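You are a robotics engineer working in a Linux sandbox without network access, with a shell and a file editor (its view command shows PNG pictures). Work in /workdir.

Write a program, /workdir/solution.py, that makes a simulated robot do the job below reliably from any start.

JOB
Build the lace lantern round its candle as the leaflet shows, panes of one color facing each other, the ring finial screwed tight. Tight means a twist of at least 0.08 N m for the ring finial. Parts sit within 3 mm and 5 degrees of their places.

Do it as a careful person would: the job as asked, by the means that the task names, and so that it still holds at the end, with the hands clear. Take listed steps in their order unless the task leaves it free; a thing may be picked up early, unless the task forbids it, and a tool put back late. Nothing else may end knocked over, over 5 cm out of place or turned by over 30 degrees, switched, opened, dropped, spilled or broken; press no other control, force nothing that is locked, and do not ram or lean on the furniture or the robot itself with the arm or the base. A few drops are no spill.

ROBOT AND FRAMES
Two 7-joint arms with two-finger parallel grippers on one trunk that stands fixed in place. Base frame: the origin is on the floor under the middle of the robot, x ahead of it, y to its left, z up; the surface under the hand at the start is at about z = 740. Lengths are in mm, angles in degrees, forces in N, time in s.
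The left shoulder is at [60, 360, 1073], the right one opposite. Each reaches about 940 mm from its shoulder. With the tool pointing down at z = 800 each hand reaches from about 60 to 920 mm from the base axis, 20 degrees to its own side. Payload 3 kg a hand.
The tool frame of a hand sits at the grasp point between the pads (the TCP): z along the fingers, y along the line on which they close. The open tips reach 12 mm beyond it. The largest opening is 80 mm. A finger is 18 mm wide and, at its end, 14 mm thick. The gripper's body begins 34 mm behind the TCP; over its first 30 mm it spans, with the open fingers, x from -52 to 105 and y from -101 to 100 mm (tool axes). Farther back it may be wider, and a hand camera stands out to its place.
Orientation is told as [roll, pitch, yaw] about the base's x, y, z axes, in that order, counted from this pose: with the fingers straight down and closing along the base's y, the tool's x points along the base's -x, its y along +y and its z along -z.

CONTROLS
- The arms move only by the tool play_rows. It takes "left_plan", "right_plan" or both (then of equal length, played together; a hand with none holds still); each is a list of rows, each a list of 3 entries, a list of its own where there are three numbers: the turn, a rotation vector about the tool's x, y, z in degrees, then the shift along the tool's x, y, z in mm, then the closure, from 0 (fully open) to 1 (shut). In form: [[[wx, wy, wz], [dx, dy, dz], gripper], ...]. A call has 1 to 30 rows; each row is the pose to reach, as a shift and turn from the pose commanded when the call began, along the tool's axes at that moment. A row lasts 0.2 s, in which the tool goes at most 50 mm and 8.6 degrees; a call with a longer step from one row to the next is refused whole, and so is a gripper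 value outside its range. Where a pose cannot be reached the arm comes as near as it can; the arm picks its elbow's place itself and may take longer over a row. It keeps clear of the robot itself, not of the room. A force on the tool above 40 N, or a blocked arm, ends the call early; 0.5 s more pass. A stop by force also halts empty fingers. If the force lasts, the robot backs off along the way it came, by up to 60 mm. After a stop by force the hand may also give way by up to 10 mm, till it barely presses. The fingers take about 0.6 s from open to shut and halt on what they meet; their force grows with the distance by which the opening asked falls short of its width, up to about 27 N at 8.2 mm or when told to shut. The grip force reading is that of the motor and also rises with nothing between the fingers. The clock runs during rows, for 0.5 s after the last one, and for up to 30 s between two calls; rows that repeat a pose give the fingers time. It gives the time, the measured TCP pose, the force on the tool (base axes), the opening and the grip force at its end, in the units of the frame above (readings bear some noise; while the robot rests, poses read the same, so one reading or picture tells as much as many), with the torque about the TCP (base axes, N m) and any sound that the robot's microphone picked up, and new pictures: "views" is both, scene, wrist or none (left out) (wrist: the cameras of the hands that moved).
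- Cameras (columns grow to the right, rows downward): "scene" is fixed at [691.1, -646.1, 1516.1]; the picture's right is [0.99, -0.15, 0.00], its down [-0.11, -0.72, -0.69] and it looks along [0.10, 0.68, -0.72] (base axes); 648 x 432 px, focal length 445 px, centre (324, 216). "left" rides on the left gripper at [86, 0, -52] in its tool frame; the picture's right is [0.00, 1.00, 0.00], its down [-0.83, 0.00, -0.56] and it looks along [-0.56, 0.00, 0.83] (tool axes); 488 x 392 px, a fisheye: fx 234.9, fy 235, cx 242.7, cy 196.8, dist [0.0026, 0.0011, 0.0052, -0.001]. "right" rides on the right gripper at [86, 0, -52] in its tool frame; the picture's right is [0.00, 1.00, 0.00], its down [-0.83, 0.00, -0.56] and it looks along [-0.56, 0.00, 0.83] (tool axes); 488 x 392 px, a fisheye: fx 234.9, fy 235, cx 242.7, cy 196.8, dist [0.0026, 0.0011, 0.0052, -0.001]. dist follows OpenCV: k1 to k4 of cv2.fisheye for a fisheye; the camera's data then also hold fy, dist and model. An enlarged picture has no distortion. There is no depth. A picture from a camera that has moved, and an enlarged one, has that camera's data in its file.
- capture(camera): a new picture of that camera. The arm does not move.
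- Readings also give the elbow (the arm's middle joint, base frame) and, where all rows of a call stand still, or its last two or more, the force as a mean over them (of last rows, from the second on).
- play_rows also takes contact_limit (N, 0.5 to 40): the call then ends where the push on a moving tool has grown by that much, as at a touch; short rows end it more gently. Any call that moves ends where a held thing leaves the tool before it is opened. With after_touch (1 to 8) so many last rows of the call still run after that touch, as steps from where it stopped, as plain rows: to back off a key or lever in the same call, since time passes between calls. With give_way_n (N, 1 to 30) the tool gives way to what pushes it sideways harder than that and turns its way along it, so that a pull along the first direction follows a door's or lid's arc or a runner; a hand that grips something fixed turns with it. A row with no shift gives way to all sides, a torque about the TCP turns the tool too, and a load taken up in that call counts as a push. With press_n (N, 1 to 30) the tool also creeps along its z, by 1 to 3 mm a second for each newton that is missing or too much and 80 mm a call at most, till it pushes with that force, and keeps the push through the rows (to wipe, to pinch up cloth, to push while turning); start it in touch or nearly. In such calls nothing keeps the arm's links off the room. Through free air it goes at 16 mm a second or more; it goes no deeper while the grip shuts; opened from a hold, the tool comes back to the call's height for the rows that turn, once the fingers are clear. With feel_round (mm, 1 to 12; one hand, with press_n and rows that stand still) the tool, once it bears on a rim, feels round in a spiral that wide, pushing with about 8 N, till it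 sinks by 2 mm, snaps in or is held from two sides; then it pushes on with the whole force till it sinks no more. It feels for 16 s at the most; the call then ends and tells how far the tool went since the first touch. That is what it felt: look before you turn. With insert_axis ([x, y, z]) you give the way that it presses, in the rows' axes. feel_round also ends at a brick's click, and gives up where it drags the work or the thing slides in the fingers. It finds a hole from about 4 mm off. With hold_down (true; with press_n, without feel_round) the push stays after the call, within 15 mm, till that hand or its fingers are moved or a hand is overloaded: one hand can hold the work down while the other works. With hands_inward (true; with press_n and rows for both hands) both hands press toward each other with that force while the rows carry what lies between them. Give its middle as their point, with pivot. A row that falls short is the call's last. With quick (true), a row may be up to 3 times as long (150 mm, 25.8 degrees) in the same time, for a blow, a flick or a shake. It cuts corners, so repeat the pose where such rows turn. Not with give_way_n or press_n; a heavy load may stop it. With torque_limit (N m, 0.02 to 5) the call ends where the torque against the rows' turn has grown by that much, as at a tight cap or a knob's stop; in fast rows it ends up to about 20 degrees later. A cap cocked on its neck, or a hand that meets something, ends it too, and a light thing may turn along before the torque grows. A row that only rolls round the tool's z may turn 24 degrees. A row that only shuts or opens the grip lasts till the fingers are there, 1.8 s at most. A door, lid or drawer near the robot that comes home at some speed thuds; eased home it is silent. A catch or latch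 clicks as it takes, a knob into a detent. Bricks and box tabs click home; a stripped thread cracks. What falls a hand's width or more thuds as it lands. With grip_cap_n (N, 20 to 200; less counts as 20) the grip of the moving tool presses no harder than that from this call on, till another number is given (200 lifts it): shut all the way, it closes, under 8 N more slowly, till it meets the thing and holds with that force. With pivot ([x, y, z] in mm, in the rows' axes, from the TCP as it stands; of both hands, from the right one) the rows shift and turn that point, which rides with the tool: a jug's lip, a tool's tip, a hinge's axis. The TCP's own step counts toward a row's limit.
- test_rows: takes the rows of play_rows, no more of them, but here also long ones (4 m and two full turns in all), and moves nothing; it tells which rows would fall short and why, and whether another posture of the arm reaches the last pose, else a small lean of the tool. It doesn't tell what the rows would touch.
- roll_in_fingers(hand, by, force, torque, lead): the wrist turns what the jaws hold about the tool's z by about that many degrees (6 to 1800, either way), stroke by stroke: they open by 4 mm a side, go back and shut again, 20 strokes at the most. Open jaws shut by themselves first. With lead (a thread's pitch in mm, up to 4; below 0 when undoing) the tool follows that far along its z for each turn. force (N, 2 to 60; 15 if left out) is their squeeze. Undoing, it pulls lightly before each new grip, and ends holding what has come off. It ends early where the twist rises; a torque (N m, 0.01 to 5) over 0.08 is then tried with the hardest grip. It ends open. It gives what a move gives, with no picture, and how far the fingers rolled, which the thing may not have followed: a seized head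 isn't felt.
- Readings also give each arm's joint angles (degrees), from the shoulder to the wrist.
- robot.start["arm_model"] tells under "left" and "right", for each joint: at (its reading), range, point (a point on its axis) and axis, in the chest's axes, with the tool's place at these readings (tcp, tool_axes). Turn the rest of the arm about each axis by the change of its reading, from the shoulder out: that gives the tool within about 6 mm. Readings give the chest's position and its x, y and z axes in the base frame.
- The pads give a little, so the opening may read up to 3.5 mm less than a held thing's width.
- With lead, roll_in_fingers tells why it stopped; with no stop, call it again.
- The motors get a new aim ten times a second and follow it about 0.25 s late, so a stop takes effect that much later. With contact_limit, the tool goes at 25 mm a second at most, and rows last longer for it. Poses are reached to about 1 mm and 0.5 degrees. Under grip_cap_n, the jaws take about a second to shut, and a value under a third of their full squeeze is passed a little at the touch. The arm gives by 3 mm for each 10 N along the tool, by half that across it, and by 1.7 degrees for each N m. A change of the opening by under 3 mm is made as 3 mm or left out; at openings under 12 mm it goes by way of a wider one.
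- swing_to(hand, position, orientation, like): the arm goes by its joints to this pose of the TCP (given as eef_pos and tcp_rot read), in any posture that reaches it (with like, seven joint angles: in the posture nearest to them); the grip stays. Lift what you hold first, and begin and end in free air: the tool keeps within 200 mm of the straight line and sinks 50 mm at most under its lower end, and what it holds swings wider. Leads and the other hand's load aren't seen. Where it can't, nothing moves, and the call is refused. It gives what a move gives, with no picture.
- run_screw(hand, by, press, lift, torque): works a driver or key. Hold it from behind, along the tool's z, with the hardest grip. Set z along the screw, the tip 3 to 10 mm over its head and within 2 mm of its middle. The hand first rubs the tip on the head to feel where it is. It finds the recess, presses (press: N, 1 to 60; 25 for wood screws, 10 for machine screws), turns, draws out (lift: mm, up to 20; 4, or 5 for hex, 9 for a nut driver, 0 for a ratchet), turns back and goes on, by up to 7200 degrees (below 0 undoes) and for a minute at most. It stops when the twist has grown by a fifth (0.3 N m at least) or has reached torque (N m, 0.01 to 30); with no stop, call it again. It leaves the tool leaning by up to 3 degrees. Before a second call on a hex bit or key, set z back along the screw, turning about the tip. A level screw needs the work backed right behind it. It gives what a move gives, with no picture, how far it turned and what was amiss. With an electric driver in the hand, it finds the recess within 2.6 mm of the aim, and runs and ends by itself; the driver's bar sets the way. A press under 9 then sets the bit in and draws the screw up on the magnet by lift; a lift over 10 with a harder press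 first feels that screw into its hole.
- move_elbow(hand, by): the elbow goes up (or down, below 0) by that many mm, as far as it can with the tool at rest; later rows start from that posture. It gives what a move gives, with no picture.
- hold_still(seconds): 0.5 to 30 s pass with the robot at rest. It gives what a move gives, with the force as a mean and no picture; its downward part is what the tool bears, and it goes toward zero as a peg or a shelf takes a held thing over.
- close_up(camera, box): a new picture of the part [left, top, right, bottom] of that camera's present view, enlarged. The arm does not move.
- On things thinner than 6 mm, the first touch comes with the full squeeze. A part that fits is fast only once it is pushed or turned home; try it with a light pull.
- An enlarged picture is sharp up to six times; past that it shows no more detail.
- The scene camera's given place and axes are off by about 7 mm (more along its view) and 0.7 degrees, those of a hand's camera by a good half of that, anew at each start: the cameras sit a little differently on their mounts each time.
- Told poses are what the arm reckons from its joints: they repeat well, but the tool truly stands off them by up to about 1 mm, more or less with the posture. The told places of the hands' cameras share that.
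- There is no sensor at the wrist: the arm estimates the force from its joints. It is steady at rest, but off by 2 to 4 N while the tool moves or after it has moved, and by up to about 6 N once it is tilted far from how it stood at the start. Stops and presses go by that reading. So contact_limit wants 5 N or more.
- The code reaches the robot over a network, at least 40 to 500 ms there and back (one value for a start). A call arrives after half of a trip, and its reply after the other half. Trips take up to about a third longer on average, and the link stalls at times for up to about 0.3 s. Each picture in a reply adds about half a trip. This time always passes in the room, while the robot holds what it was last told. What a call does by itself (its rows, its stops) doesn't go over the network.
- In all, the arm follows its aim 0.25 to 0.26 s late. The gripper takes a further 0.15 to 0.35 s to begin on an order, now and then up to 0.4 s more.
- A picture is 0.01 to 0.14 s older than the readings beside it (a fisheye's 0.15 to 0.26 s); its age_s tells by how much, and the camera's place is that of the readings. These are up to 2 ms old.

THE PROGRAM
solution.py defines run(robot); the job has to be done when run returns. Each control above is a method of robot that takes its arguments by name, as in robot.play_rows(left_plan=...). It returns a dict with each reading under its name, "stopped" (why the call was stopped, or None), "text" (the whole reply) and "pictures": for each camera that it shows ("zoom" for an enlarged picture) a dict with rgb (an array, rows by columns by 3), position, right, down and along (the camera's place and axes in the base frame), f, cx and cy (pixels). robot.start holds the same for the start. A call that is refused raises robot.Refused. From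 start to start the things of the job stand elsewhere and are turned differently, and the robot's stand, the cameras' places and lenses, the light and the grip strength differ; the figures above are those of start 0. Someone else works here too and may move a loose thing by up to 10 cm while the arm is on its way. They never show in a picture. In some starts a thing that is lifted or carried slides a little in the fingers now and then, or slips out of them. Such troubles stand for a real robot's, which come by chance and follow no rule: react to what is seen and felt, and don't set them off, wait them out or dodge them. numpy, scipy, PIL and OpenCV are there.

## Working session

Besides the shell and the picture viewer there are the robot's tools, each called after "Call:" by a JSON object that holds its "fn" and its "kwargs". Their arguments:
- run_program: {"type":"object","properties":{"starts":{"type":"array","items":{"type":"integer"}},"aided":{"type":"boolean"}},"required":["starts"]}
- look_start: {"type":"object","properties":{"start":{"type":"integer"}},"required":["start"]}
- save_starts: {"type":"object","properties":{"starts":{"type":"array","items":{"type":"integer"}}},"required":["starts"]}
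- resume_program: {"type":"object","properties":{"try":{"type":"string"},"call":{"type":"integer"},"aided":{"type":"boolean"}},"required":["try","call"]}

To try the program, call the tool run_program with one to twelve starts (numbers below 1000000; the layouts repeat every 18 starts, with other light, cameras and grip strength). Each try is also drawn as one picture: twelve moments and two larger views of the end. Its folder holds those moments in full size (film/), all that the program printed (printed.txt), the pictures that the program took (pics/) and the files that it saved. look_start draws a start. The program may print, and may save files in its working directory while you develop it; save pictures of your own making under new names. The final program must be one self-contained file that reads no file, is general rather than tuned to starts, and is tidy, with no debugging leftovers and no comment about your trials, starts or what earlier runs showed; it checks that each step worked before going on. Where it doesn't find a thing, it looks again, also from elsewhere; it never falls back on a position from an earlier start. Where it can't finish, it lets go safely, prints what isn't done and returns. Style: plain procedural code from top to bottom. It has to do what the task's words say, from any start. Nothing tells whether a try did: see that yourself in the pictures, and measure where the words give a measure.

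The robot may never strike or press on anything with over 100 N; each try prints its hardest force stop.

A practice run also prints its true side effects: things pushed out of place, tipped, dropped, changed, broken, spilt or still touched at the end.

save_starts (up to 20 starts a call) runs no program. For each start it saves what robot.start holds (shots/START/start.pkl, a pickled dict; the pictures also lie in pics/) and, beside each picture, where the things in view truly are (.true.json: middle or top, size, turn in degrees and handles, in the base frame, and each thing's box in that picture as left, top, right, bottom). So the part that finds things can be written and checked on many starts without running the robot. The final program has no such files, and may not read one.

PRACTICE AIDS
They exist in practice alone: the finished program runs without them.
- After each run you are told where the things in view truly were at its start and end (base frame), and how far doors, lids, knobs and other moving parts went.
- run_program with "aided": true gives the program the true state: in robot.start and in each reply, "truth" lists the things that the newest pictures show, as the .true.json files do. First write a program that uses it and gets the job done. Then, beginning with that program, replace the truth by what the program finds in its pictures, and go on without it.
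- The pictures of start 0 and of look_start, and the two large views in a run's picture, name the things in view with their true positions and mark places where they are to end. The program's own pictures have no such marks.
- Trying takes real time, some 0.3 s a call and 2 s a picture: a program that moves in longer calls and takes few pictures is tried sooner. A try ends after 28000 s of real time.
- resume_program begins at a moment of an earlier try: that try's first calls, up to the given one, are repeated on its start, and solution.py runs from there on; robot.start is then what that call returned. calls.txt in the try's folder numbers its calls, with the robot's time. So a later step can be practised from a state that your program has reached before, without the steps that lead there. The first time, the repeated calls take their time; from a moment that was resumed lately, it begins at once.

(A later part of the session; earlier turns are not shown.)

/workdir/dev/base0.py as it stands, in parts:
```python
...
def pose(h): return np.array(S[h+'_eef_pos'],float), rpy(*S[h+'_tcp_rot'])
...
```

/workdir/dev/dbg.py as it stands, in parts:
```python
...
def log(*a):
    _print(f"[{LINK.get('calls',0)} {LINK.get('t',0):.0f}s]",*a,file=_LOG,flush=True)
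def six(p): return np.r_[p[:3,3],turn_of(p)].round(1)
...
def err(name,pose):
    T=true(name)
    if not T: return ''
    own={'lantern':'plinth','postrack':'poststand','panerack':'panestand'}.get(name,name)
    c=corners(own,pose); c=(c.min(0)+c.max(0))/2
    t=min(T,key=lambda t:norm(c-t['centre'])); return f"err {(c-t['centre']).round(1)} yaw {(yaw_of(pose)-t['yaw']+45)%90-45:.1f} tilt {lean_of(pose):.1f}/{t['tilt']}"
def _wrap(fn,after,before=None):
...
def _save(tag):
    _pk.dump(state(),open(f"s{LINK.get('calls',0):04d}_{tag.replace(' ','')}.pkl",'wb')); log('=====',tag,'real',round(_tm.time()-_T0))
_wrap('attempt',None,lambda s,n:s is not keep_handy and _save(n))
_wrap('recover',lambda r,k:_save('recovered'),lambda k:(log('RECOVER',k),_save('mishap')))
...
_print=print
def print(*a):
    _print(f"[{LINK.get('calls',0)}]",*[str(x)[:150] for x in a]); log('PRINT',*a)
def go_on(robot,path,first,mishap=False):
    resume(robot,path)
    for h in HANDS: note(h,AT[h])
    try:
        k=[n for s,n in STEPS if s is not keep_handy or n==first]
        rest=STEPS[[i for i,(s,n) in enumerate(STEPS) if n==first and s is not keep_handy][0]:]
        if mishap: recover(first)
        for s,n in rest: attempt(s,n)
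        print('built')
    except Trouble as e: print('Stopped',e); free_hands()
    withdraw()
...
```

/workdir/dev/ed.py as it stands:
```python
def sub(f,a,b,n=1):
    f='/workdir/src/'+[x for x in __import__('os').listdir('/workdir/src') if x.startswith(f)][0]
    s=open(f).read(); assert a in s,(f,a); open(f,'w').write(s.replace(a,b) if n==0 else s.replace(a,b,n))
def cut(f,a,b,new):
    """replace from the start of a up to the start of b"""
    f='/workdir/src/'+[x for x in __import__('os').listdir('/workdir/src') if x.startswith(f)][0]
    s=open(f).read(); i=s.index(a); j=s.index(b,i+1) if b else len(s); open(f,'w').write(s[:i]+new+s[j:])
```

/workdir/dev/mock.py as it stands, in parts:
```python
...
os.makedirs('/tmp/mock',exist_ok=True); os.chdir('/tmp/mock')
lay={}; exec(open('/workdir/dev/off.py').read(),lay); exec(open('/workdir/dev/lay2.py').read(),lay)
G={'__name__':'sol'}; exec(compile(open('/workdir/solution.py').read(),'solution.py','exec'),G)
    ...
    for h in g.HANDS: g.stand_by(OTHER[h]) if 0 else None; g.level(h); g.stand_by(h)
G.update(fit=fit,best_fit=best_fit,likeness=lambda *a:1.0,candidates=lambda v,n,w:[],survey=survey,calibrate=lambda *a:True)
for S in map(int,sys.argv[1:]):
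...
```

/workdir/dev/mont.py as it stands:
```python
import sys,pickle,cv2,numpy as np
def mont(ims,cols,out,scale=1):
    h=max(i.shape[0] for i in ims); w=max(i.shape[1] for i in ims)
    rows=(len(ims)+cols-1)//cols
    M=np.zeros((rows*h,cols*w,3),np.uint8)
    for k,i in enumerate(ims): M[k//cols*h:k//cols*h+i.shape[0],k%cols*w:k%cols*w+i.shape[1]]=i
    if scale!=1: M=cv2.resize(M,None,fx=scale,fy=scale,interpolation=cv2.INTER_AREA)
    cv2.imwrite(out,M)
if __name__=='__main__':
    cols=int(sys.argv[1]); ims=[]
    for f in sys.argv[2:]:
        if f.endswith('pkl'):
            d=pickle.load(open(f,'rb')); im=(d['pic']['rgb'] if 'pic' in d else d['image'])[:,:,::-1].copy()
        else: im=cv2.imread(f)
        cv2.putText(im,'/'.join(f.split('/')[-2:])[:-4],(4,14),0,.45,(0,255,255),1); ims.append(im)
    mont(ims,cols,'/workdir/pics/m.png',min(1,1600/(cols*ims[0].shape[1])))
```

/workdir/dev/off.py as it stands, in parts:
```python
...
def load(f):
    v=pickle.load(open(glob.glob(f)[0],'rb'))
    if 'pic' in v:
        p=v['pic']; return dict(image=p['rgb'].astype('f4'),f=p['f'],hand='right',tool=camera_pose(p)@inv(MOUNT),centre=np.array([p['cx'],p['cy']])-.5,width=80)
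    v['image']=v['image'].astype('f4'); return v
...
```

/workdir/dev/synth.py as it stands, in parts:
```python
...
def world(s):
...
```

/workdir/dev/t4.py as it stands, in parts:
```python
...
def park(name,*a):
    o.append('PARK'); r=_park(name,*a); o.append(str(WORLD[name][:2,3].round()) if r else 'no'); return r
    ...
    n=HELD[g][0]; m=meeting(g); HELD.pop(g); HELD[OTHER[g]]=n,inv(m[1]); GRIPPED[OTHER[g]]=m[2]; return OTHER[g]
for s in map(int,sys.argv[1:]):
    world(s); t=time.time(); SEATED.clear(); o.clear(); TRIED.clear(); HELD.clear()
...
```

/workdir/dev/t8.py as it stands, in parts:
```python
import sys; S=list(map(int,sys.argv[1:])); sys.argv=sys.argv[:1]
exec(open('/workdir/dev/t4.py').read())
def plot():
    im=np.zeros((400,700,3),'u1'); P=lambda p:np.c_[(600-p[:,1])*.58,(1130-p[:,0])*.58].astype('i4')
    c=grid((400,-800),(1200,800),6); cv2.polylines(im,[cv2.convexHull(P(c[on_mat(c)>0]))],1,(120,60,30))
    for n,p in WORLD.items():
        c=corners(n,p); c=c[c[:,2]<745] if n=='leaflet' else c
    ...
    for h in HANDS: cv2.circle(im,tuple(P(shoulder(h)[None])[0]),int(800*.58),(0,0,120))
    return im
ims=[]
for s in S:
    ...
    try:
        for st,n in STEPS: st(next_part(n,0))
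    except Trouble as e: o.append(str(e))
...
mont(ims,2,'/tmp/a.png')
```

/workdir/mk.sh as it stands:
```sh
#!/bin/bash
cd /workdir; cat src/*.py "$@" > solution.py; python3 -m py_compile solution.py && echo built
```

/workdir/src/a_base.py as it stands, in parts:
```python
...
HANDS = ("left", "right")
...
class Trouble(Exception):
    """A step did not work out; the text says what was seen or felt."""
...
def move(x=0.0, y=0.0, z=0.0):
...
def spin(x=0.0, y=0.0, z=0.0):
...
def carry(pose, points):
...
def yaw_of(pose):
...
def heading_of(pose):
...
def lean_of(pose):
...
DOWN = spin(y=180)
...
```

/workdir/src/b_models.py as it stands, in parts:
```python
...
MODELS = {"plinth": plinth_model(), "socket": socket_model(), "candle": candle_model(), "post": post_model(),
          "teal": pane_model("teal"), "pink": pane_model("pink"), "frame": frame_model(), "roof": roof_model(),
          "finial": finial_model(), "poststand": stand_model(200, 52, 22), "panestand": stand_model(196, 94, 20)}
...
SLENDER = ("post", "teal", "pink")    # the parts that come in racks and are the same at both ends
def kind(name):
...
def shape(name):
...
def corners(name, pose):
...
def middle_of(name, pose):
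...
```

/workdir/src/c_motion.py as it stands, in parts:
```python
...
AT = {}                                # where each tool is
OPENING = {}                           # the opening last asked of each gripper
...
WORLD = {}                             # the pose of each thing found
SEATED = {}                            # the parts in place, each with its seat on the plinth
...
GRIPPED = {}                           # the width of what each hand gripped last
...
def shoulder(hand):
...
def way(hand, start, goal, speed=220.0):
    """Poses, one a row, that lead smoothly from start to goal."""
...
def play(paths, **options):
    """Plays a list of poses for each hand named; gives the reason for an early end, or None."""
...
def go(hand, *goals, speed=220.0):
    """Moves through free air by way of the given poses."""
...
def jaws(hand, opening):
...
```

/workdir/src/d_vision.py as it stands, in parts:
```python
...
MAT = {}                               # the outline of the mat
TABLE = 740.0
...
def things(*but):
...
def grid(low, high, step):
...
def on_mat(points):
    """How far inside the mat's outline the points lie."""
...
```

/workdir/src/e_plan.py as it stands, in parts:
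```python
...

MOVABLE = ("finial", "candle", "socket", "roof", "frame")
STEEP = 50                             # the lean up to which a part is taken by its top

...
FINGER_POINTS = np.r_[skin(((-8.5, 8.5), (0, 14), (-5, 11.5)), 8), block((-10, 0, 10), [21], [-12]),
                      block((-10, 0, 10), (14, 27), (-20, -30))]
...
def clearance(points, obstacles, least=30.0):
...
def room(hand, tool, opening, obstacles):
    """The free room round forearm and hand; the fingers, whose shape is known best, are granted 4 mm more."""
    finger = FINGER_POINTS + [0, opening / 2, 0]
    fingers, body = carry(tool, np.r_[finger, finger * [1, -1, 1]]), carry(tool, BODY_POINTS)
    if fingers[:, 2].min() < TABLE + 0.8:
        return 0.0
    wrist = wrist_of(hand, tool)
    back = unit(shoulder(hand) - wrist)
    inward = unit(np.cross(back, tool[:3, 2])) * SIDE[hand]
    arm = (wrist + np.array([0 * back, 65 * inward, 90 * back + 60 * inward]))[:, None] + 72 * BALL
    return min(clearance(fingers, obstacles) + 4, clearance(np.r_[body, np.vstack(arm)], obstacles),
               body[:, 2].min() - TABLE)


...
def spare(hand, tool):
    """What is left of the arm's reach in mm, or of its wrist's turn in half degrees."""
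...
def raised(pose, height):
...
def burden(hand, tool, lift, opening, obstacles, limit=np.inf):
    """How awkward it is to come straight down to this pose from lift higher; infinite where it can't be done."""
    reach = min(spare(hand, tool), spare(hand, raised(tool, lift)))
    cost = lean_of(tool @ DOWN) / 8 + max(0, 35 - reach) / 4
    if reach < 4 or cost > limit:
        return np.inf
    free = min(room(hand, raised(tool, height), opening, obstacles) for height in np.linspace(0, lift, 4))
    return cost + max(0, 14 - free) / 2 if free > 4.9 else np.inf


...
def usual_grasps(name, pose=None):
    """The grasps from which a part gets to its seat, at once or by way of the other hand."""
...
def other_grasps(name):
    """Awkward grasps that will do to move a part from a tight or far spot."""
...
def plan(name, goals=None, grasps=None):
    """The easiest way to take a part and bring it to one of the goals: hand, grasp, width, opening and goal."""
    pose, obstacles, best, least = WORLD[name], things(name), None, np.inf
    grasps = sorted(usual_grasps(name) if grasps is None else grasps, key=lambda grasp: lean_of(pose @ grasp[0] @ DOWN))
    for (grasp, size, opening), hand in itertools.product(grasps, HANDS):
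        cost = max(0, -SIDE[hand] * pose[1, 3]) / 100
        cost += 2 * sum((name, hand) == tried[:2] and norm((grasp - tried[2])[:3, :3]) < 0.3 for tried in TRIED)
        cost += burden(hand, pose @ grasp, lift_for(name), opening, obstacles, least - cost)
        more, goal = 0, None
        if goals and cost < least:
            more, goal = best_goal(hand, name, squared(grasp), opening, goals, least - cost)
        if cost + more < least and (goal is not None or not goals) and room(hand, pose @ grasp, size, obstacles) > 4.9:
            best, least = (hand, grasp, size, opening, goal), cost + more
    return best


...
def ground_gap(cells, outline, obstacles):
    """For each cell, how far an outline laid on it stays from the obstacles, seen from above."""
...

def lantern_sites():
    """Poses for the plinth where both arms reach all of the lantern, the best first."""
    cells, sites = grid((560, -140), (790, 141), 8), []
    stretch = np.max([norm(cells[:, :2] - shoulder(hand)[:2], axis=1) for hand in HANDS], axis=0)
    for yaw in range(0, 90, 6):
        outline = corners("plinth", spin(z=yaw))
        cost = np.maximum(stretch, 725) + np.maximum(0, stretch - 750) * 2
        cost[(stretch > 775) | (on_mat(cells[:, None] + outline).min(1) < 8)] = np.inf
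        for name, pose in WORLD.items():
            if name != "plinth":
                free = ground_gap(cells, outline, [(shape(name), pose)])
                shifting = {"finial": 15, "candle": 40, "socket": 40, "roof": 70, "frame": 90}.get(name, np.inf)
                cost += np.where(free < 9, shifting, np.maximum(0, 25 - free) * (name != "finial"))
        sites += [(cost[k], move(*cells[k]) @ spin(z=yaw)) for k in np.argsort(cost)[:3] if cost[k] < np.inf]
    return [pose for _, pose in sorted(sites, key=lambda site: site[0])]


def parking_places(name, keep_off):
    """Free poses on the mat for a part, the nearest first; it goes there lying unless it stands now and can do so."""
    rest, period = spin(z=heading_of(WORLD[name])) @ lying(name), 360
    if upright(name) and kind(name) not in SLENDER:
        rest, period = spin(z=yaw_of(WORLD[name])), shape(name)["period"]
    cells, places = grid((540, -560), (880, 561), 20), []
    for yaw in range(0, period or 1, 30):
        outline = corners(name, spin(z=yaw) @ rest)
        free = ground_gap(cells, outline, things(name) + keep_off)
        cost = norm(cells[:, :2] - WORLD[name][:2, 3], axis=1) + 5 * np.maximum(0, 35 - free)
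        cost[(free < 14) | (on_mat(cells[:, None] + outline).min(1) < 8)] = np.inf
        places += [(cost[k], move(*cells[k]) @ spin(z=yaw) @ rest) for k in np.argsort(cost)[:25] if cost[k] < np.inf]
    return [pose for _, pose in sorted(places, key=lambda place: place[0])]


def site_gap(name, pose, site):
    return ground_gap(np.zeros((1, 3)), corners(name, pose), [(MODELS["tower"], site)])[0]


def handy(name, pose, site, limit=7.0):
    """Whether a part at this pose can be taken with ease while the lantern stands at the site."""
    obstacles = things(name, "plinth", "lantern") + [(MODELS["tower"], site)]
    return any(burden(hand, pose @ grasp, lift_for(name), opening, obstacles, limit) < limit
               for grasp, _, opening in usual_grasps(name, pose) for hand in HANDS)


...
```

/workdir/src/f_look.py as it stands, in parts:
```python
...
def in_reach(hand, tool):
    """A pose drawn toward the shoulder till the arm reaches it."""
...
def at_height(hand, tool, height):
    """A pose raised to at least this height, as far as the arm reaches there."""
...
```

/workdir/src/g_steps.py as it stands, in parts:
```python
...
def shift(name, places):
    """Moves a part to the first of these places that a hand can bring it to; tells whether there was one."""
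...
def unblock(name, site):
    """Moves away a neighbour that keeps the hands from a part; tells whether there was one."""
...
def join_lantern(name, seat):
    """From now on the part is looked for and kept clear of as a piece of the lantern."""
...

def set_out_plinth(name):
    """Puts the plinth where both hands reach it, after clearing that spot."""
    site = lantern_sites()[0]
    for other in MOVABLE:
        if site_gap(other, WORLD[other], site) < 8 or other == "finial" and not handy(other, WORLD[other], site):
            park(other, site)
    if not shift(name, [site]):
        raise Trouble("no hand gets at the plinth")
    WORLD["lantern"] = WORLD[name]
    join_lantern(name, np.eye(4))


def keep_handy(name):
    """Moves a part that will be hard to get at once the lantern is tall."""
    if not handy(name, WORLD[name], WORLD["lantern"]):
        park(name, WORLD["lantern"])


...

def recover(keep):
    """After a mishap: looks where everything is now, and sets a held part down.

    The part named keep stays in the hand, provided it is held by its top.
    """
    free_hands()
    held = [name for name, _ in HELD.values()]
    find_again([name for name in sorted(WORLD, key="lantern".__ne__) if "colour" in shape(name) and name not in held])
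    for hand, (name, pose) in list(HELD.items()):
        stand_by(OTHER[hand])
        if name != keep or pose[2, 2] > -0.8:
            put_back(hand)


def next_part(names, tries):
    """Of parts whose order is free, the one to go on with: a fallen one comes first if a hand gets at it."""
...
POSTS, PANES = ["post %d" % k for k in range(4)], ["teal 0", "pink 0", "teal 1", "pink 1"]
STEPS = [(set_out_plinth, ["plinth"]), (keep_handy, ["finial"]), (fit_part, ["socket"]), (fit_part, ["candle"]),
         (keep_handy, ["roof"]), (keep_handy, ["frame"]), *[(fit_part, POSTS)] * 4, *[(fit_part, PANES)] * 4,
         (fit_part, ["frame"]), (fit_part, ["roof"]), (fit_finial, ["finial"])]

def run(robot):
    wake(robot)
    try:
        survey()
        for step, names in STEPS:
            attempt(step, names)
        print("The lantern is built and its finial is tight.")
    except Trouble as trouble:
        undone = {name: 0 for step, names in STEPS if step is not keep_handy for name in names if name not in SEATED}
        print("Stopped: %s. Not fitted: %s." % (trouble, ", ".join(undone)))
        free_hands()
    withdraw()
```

View /tmp/a.png

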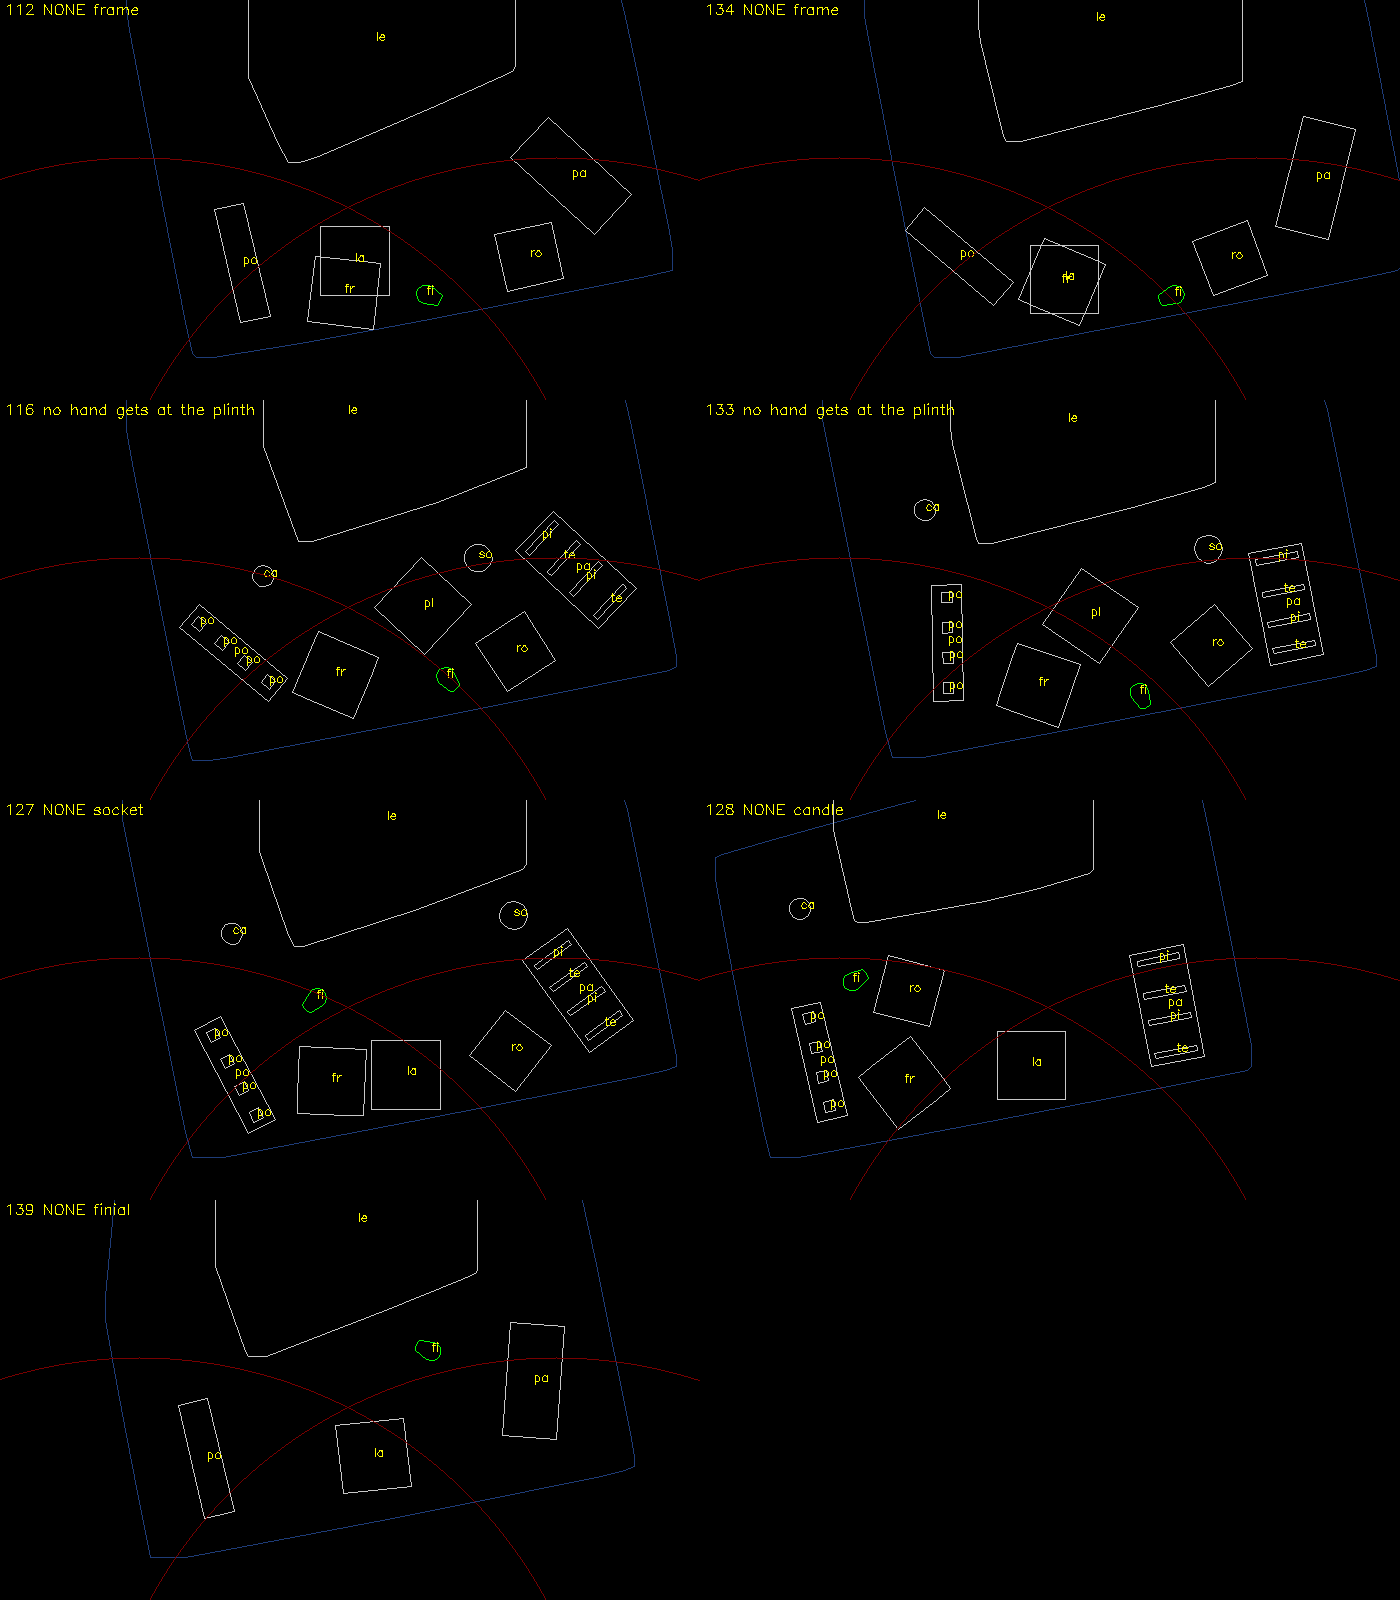

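```bash
cd /workdir; cat > /tmp/x.py <<'E'
from off import *
exec(open('/workdir/dev/synth.py').read())
def back(s):
    W,S,M,leaf,lan=pickle.load(open(f'/tmp/w{s}.pkl','rb')); WORLD.clear(); WORLD.update(W); SEATED.clear(); SEATED.update(S); MAT.update(M); MODELS['leaflet']=leaf; MODELS['lantern']=lan
for s,name in ((127,'socket'),(128,'candle'),(139,'finial')):
    back(s); pose=WORLD[name]; ob=things(name); R=[]
    print('==',s,pose[:3,3],[round(norm((pose[:3,3]-shoulder(h))[:2])) for h in HANDS],round(heading_of(pose)))
    for g,z,o in usual_grasps(name)+other_grasps(name):
        for h in HANDS:
            t=pose@g; r=min(spare(h,t),spare(h,raised(t,50)))
            if r>-12: R.append((round(float(min(room(h,raised(t,k),o,ob) for k in (0,25,50))),1),round(r),round(lean_of(t@DOWN)),z,h,t,o))
    R.sort(key=lambda r:-r[0])
    for lim in (-12,0,4):
      for r in [r for r in R if r[1]>=lim][:2]: print(r[:5],{n:round(float(room(r[4],r[5],r[6],[(shape(n),p)])),1) for n,p in WORLD.items() if n!=name and room(r[4],r[5],r[6],[(shape(n),p)])<8})
for s in (112,134,116,133):
    world(s); site=lantern_sites()[0]; name='frame'
    P=parking_places(name,[(MODELS['tower'],site)]); H=[p for p in P if handy(name,p,site)]
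    print(s,site[:2,3],len(P),len(H),np.unique([p[:2,3].round() for p in P],axis=0).tolist()[:30],'pick',bool(plan(name)),[(p[:2,3].round().tolist(),round(yaw_of(p))) for p in H[:5]])
E
dev/py /tmp/x.py | sed 's/np.float64//g'
```

```text
== 127 [ 930.73 -285.59  740.  ] [1084, 874] 0
(11.2, 0, 27, 5.6, 'right') {}
(10.6, -7, 18, 5.6, 'right') {}
(11.2, 0, 27, 5.6, 'right') {}
(7.7, 3, 29, 5.6, 'right') {'leaflet': 7.7, 'poststand': 7.7, 'panestand': 7.7, 'candle': 7.7, 'post 0': 7.7, 'teal 0': 7.7, 'post 1': 7.7, 'pink 0': 7.7, 'post 2': 7.7, 'teal 1': 7.7, 'post 3': 7.7, 'pink 1': 7.7, 'lantern': 7.7, 'roof': 7.7, 'finial': 7.7, 'frame': 7.7}
(2.8, 9, 30, 5.6, 'right') {'pink 1': 2.8}
(2.3, 8, 27, 5.6, 'right') {'pink 1': 2.3}
== 128 [942.44 427.15 740.  ] [885, 1182] 0
(4.8, -8, 26, 36.6, 'left') {'post 2': 4.8, 'post 3': 5.3}
(4.8, -8, 26, 36.6, 'left') {'post 2': 4.8, 'post 3': 5.3}
(1.8, 0, 40, 36.6, 'left') {'leaflet': 6.6, 'poststand': 6.6, 'panestand': 6.6, 'post 0': 6.6, 'teal 0': 6.6, 'post 1': 6.6, 'pink 0': 6.6, 'post 2': 6.6, 'teal 1': 6.6, 'post 3': 1.8, 'pink 1': 6.6, 'lantern': 6.6, 'finial': 6.6, 'roof': 6.6, 'frame': 6.6}
(1.8, 0, 40, 36.6, 'left') {'post 2': 6.8, 'post 3': 1.8}
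(-0.2, 4, 36, 36.6, 'left') {'post 1': -0.2, 'post 2': 1.2, 'post 3': 0.3}
(-1.1, 4, 35, 36.6, 'left') {'post 1': -1.1, 'post 2': 3.6, 'post 3': 2.9}
== 139 [ 878.87 -120.71  752.2 ] [950, 853] -113
(5.8, -12, 24, 19.6, 'right') {'leaflet': 5.8, 'poststand': 5.8, 'panestand': 5.8, 'lantern': 5.8}
(-9.5, 10, 24, 42.5, 'right') {'leaflet': 5.8, 'poststand': 5.8, 'panestand': 5.8, 'lantern': -6.2}
(-9.5, 10, 24, 42.5, 'right') {'leaflet': 5.8, 'poststand': 5.8, 'panestand': 5.8, 'lantern': -6.2}
(-9.5, 10, 24, 42.5, 'right') {'lantern': -6.2}
(-9.5, 10, 24, 42.5, 'right') {'leaflet': 5.8, 'poststand': 5.8, 'panestand': 5.8, 'lantern': -6.2}
(-9.5, 10, 24, 42.5, 'right') {'lantern': -6.2}
112 [680. -12.] 0 0 [] pick True []
134 [648. -28.] 7 0 [[840.0, 160.0], [860.0, 160.0], [860.0, 180.0]] pick True []
116 [672. -28.] 2 0 [[860.0, 240.0], [860.0, 260.0]] pick True []
133 [680. -12.] 0 0 [] pick True []
```

```bash
cd /workdir; cat > /tmp/e.py <<'E'
from ed import *
sub('e','''STEEP = 50   ''','''LEEWAY = {"least": 5.0}                # the least room and reach that a planned move must have to spare
STEEP = 50   ''')
sub('e','''    if fingers[:, 2].min() < TABLE + 0.8:
        return 0.0
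''','''    free = clearance(fingers, obstacles)
    if min(free, fingers[:, 2].min() - TABLE) < 0.9:
        return 0.0
''')
sub('e','''    return min(clearance(fingers, obstacles) + 4, clearance(np.r_[body, np.vstack(arm)], obstacles),
               body[:, 2].min() - TABLE)''','''    return min(free + 4, clearance(np.r_[body, np.vstack(arm)], obstacles), body[:, 2].min() - TABLE)''')
sub('e','''    if reach < 4 or cost > limit:''','''    if reach < LEEWAY["least"] - 1 or cost > limit:''')
sub('e','''if free > 4.9 else np.inf''','''if free >= LEEWAY["least"] else np.inf''')
sub('e','''room(hand, pose @ grasp, size, obstacles) > 4.9:''','''room(hand, pose @ grasp, size, obstacles) > 0:''')
cut('e','def lantern_sites(','def parking_places(','''def lantern_site(fixed):
    """The best pose for the plinth where both arms reach all of the lantern; the fixed things can't make way."""
    cells, best, least = grid((560, -180), (790, 181), 8), None, np.inf
    stretch = np.max([norm(cells[:, :2] - shoulder(hand)[:2], axis=1) for hand in HANDS], axis=0)
    for yaw in range(0, 90, 6):
        outline = corners("plinth", spin(z=yaw))
        cost = np.maximum(stretch, 725) + np.maximum(0, stretch - 750) * 2 + np.maximum(0, stretch - 775) * 5
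        cost[(stretch > 815) | (on_mat(cells[:, None] + outline).min(1) < 8)] = np.inf
        for name in set(WORLD) - {"plinth"}:
            free = ground_gap(cells, outline, [(shape(name), WORLD[name])])
            shifting = np.inf if name in fixed else MOVABLE.get(name, np.inf)
            cost += np.where(free < 9, shifting, np.maximum(0, 25 - free) * (name != "finial"))
        if cost.min() < least:
            best, least = move(*cells[cost.argmin()]) @ spin(z=yaw), cost.min()
    if best is None:
        raise Trouble("there is no room for the lantern")
    return best


''')
sub('e','''MOVABLE = ("finial", "candle", "socket", "roof", "frame")
''','''ORDER = ("plinth", "socket", "candle", "post", "teal", "pink", "frame", "roof", "finial")
MOVABLE = {"frame": 90, "roof": 70, "socket": 40, "candle": 40, "finial": 15}      # with the bother of moving each
''')
sub('e','''def site_gap(name, pose, site):
    return ground_gap(np.zeros((1, 3)), corners(name, pose), [(MODELS["tower"], site)])[0]
''','''def in_the_way(name, site):
    return ground_gap(np.zeros((1, 3)), corners(name, WORLD[name]), [(MODELS["plinth"], site)])[0] < 8
''')
sub('e','''    """Whether a part at this pose can be taken with ease while the lantern stands at the site."""
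    obstacles = things(name, "plinth", "lantern") + [(MODELS["tower"], site)]
''','''    """Whether a part at this pose can be taken with ease in its turn, with the lantern standing at the site."""
    gone = [other for other in WORLD if kind(other) in ORDER[:ORDER.index(kind(name))] and kind(name) not in SLENDER]
    obstacles = things(name, "plinth", "lantern", *gone) + [(MODELS["tower"], site)]
''')
cut('g','def set_out_plinth(','def keep_handy(','''def set_out_plinth(name):
    """Puts the plinth where both hands reach it, after clearing that spot."""
    fixed, stuck = [], True
    while stuck:
        site = lantern_site(fixed)
        stuck = next((other for other in MOVABLE if in_the_way(other, site) and not park(other, site)), None)
        fixed.append(stuck)
    if not handy("finial", WORLD["finial"], site):
        park("finial", site)
    while not shift(name, [site]):
        if not unblock(name, site):
            raise Trouble("no hand gets at the plinth")
    WORLD["lantern"] = WORLD[name]
    join_lantern(name, np.eye(4))


''')
sub('g','''    while not shift(name, [site]):
        if not unblock(name, site):
            raise Trouble("no hand gets at the plinth")
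''','''    if not (shift(name, [site]) or unblock(name, site) and shift(name, [site])):
        raise Trouble("no hand gets at the plinth")
''')
sub('g','''        try:
            if k:
                recover(''','''        LEEWAY["least"] = 5.0 if k < 2 else 1.0
        try:
            if k:
                recover(''')
cut('g','STEPS = [','def run(','''STEPS = [(set_out_plinth, ["plinth"]), (fit_part, ["socket"]), (fit_part, ["candle"]),
         (keep_handy, ["finial"]), (keep_handy, ["roof"]), (keep_handy, ["frame"]),
         *[(fit_part, POSTS)] * 4, *[(fit_part, PANES)] * 4,
         (fit_part, ["frame"]), (fit_part, ["roof"]), (fit_finial, ["finial"])]


''')
E
dev/py /tmp/e.py; python3 - <<'E'
s=open('/workdir/dev/t4.py').read()
s=s.replace("for st,n in STEPS: st(next_part(n,0))","dry()")
s=s.replace("for s in map(int,sys.argv[1:]):","""def dry():
    for st,n in STEPS:
        try: LEEWAY['least']=5.; st(next_part(n,0))
        except Trouble as e: o.append('TIGHT'); LEEWAY['least']=1.; st(next_part(n,0))
for s in map(int,sys.argv[1:]):""")
open('/workdir/dev/t4.py','w').write(s)
s=open('/workdir/dev/t8.py').read()
s=s.replace("for st,n in STEPS: st(next_part(n,0))","dry()")
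open('/workdir/dev/t8.py','w').write(s)
E
export OMP_NUM_THREADS=1 OPENBLAS_NUM_THREADS=1; (timeout 560 dev/py t4.py $(seq 0 17) > /tmp/o1 2>&1 &  timeout 560 dev/py t4.py 112 134 116 133 127 128 139 123 129 130 153 158 > /tmp/o2 2>&1; wait); cat /tmp/o1 /tmp/o2 | cut -c1-230
```

```text
0 [656. -52.] -84 PARK fi:r0/28 [ 812. -196.] pl:r0/59 so:r30/35 ca:l0/39 fr:l0/113 ro:r0/132 fi:r0/29 OK 7.4
1 [ 648. -100.] -72 PARK no pl:r0/64 so:r10/34 ca:l30/18 PARK no fr:l0/83 ro:r0/46 PARK fi:l12/41 [819. 145.] fi:l12/43 OK 13.6
2 [ 648. -100.] -78 PARK fi:r0/68 [ 782. -252.] pl:r0/61 so:r20/35 ca:l0/19 fr:l0/86 ro:r0/53 fi:r0/65 OK 6.1
3 [ 648. -116.] 12 PARK fi:r0/144 [568.  15.] pl:r0/67 so:r10/27 ca:l0/28 fr:l0/82 ro:r0/163 fi:l0/179 OK 7.1
4 [ 648. -100.] -78 PARK fi:r0/31 [ 818. -249.] pl:r0/62 so:r30/36 ca:l0/27 fr:l0/86 ro:r0/160 fi:r0/34 OK 6.0
5 [696.  12.] 12 PARK ro:r0/105 [ 700. -140.] PARK fi:r0/112 [ 643. -249.] pl:l0/42 PARK so:r27/6 [ 820. -140.] so:r0/10 ca:l0/65 fr:l0/63 ro:r0/67 fi:r0/199 OK 15.7
6 [648. -28.] 18 PARK fi:l0/6 [817. 130.] pl:r0/36 so:r10/27 ca:l0/74 fr:l0/75 ro:r0/128 fi:l12/16 OK 8.6
7 [656. -76.] -78 PARK fi:l0/131 [556. 179.] pl:r0/75 so:r10/35 ca:l0/20 fr:l0/40 ro:r0/143 fi:l0/263 OK 5.6
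8 [704.  12.] -48 PARK fi:l0/157 [549.  56.] pl:r0/41 so:r10/50 ca:l0/51 fr:l0/60 ro:r0/60 fi:l0/216 OK 6.9
9 [ 648. -100.] -78 PARK fi:r0/42 [ 803. -219.] pl:r0/78 so:r10/8 ca:l10/24 fr:l0/86 ro:r0/160 fi:r12/42 OK 4.3
10 [688. -20.] -72 PARK fi:r0/112 [ 641. -278.] pl:r0/25 so:r20/30 ca:l10/39 fr:l0/45 ro:r0/89 fi:r0/198 OK 5.5
11 [ 648. -100.] -72 PARK fi:r0/59 [ 788. -218.] pl:r0/59 so:r30/39 PARK ca:l45/9 [860. 300.] ca:l10/33 fr:l0/83 ro:r0/160 fi:r12/45 OK 11.7
12 [656.  76.] 96 PARK fi:l0/52 [788. 198.] pl:l0/97 so:r30/26 ca:l0/39 fr:l0/133 ro:r10/84 fi:l12/44 OK 6.1
13 [664.  44.] 180 PARK fi:r12/9 [ 797. -101.] pl:l0/70 PARK no PARK no PARK ro:l0/59 [760. 200.] PARK no PARK fi:r0/17 [653. -98.] PARK so:r21/19 [780. -80.] so:r0/28 ca:l0/121 fr:l0/101 ro:l0/85 fi:r12/170 OK 58.8
14 [632. -44.] 90 PARK fr:l0/34 [840. 180.] pl:r0/53 so:r30/5 ca:l0/103 fr:l0/34 ro:r0/150 fi:r12/27 OK 4.9
15 [672. -20.] 0 PARK fi:l0/126 [704. 171.] pl:l0/69 so:r0/39 ca:l10/42 fr:l0/115 ro:r0/103 fi:l0/123 OK 6.8
16 [664. -36.] -90 PARK fi:l0/32 [738. 152.] pl:l0/62 so:r10/32 ca:l0/81 fr:l0/119 ro:r0/118 fi:l0/32 OK 6.9
17 [696.   4.] -96 PARK fi:l12/83 [751. 177.] pl:l0/59 so:r30/40 ca:l0/74 fr:l0/107 ro:r0/71 fi:l0/81 OK 8.1
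112 [ 648. -132.] -168 PARK no PARK fi:l0/35 [748.  56.] pl:r0/80 so:r0/26 PARK ca:l35/7 [820. 300.] ca:l0/37 fr:l0/65 ro:r0/62 fi:l0/43 OK 15.9
134 [632. -44.] 90 PARK fr:l0/10 [860. 180.] PARK fi:r0/55 [ 617. -199.] pl:r0/46 so:r30/36 ca:l10/36 fr:l10/31 ro:r0/80 fi:r0/213 OK 8.9
116 [ 656. -132.] -174 PARK no PARK fi:r0/186 [ 665. -432.] pl:r0/67 so:r20/42 ca:l10/37 fr:l0/52 ro:r0/162 fi:r0/184 OK 8.2
133 [ 656. -132.] 96 PARK no PARK fi:l0/31 [762.  52.] pl:r0/79 so:r20/27 PARK no TIGHT PARK ca:l45/-15 [800. 260.] ca:l0/30 fr:l0/63 ro:r0/151 fi:l0/29 OK 31.7
127 [ 656. -100.] 90 pl:r0/56 PARK no TIGHT PARK so:r27/0 [ 820. -220.] so:r0/28 ca:l30/12 fr:l0/87 ro:r0/136 fi:l12/63 OK 41.3
128 [672.  12.] 90 PARK ro:l0/53 [800. 240.] PARK no pl:l0/68 so:r30/19 PARK no TIGHT PARK ca:l32/0 [860. 520.] ca:l20/37 PARK no fr:l0/123 ro:l0/53 PARK fi:l0/35 [837. 330.] fi:l12/53 OK 48.2
139 [688. -44.] 96 PARK no pl:r0/33 PARK so:r24/8 [ 800. -180.] so:r0/39 ca:r0/100 PARK no fr:l0/92 ro:r0/100 PARK no TIGHT PARK no NONE finial 33.2
123 [656. -60.] -162 PARK fi:r24/13 [ 821. -197.] pl:r0/36 PARK so:r29/-34 [ 800. -140.] so:r0/29 ca:l0/43 fr:l0/52 ro:r0/136 fi:r0/18 OK 20.5
129 [640. -28.] 180 PARK fr:l0/54 [820. 240.] PARK no pl:r0/84 so:r20/39 ca:r0/88 PARK no fr:l0/54 ro:r0/135 fi:l12/24 OK 16.2
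130 [672.  68.] -168 pl:l0/86 so:r20/40 ca:l0/48 fr:l0/161 ro:r0/57 fi:l0/96 OK 4.6
153 [656.  52.] -78 PARK ca:l0/36 [820. 260.] PARK fi:l12/72 [753. 262.] pl:l0/74 so:r20/32 ca:l0/36 fr:l0/154 ro:r0/79 fi:l0/72 OK 12.3
158 [648. -60.] -78 PARK no pl:r0/68 so:r20/33 ca:l20/17 PARK no fr:l0/55 ro:r0/143 PARK fi:l24/51 [803. 171.] fi:l0/30 OK 10.9
```

```bash
cd /workdir; python3 - <<'E'
s=open('dev/dbg.py').read()
s=s.replace("lambda s,n:s is not keep_handy and _save(n))","lambda s,n:s is not keep_handy and _save(([x for x in n if x not in SEATED]+n)[0]))")
i=s.index("        k=[n for s,n in STEPS"); j=s.index("        if mishap")
s=s[:i]+"""        rest=[]; left={}
        for s,n in STEPS:
            key=tuple(n); left.setdefault(key,len([x for x in n if x not in SEATED]))
            if s is keep_handy:
                if 'post 0' not in SEATED and left[key]: rest.append((s,n))
            elif left[key]: left[key]-=1; rest.append((s,n))
"""+s[j:]
s+='''_wrap('carve',lambda r,v,n,c:log('  carve',n,len(v),middle_of(n,r).round(),round(lean_of(r)),err(n,r)))
_wrap('settle',lambda r,v,n,p:log('  settle',n,round(r[1],2),middle_of(n,r[0]).round(),round(lean_of(r[0])),err(n,r[0])))
_wrap('hunt',lambda r,n,p,l:(log('  hunted',n,six(WORLD[n]),err(n,WORLD[n])),_print('  hunted',n,err(n,WORLD[n]))),lambda n,p,l:log('== hunt',n,round(l,2)))
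_wrap('touch_down',lambda r,h:log('  touch down tips',round(carry(AT[h],FINGER_POINTS)[:,2].min(),1)))
_wrap('grip',None,lambda n,c:c and log('== grip',n,c[0],'on part',six(c[1]),'width',c[2]))
'''
open('dev/dbg.py','w').write(s)
s=open('dev/mock.py').read()
s=s.replace("G.update(fit=fit,","G.update(carve=lambda v,n,c:g.WORLD[n],match=lambda v,s,p,o,m,gr:np.random.rand(len(m)),fit=fit,")
s=s.replace("exec(open('/workdir/dev/lay2.py').read(),lay)","exec(open('/workdir/dev/synth.py').read(),lay)")
open('dev/mock.py','w').write(s)
open('dev/x1.py','w').write('''_take=take; _DROP={}
def take(name,c):
    h=_take(name,c)
    if not _DROP:
        r=_DROP['rng']=np.random.default_rng(int(WORLD[name][0,3]*1000))
        _DROP['names']=['post %d'%r.integers(4),['teal','pink'][r.integers(2)]+' %d'%r.integers(2),['candle','socket','frame','roof','finial'][r.integers(5)]]
    r=_DROP['rng']
    if name in _DROP['names']:
        _DROP['names'].remove(name)
        up=r.uniform(15,70); a=r.uniform(0,6.3); d=r.uniform(3,8)
        go(h,in_reach(h,move(d*np.cos(a),d*np.sin(a),up)@AT[h]))
        OPENING[h]=min(80,GRIPPED[h]+14)
        play({h:[AT[h],AT[h],raised(AT[h],4)]+way(h,raised(AT[h],4),at_height(h,AT[h],1040))})
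        jaws(h,0); raise Trouble('TEST DROP')
    return h
''')
E
./mk.sh && python3 dev/mock.py 0 && P=0.04 python3 dev/mock.py 2 7 2>&1 | tail -30 | cut -c1-160; ./mk.sh dev/dbg.py dev/x1.py && python3 dev/mock.py 3 | tail | cut -c1-160
```

```text
built
== layout 0
The lantern is built and its finial is tight.
367 calls 8 s
== layout 2
Setback with the plinth: the plinth met something on its way down.
Setback with the socket: the socket is no longer in the fingers.
Setback with the post 0: the fingers met something on their way to the post 0.
Setback with the teal 0: the right hand was stopped on its way: force.
Setback with the pink 0: the pink 0 can't be made out in the fingers.
Setback with the teal 1: the lantern is not where it stood.
Setback with the frame: the fingers met something on their way to the frame.
Setback with the frame: the left hand was stopped on its way: the held thing left the tool.
Setback with the roof: the fingers met something on their way to the roof.
Setback with the finial: the turning hand was stopped: the held thing left the tool.
The lantern is built and its finial is tight.
615 calls 11 s
== layout 7
Setback with the candle: the left hand was stopped on its way: the held thing left the tool.
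Setback with the candle: the left hand was stopped on its way: the held thing left the tool.
Setback with the post 0: the lantern is not where it stood.
Setback with the post 2: the post 2 is no longer in the fingers.
Setback with the post 2: the fingers met something on their way to the post 2.
Setback with the post 3: the fingers met something on their way to the post 3.
Setback with the post 3: the left hand was stopped on its way: force.
Setback with the teal 0: the fingers missed the teal 0.
Setback with the pink 0: the right hand was stopped on its way: the held thing left the tool.
Setback with the pink 0: the right hand was stopped on its way: the held thing left the tool.
Setback with the pink 1: the right hand was stopped on its way: the held thing left the tool.
Setback with the finial: the lantern can't be made out under the hand.
The lantern is built and its finial is tight.
737 calls 12 s
built
== layout 3
[149] Setback with the post 3: TEST DROP.
[228] Setback with the teal 1: TEST DROP.
[303] Setback with the roof: TEST DROP.
[414] The lantern is built and its finial is tight.
415 calls 8 s
```

```bash
cd /workdir; ls; wc -l src/*.py solution.py; cat dev/x1.py; cat mk.sh; ls runs | tail -5
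```

```text
__pycache__
dev
dump.py
mk.sh
pics
runs
shots
solution.py
src
src_v0
src_v1
src_v2
src_v3
start0
    71 src/a_base.py
   180 src/b_models.py
   163 src/c_motion.py
   456 src/d_vision.py
   299 src/e_plan.py
   196 src/f_look.py
   540 src/g_steps.py
  2036 solution.py
  3941 total
_take=take; _DROP={}
def take(name,c):
    h=_take(name,c)
    if not _DROP:
        r=_DROP['rng']=np.random.default_rng(int(WORLD[name][0,3]*1000))
        _DROP['names']=['post %d'%r.integers(4),['teal','pink'][r.integers(2)]+' %d'%r.integers(2),['candle','socket','frame','roof','finial'][r.integers(5)]]
    r=_DROP['rng']
    if name in _DROP['names']:
        _DROP['names'].remove(name)
        up=r.uniform(15,70); a=r.uniform(0,6.3); d=r.uniform(3,8)
        go(h,in_reach(h,move(d*np.cos(a),d*np.sin(a),up)@AT[h]))
        OPENING[h]=min(80,GRIPPED[h]+14)
        play({h:[AT[h],AT[h],raised(AT[h],4)]+way(h,raised(AT[h],4),at_height(h,AT[h],1040))})
        jaws(h,0); raise Trouble('TEST DROP')
    return h
#!/bin/bash
cd /workdir; cat src/*.py "$@" > solution.py; python3 -m py_compile solution.py && echo built
037_start59
037_start60
037_start61
037_start62
037_start63
```

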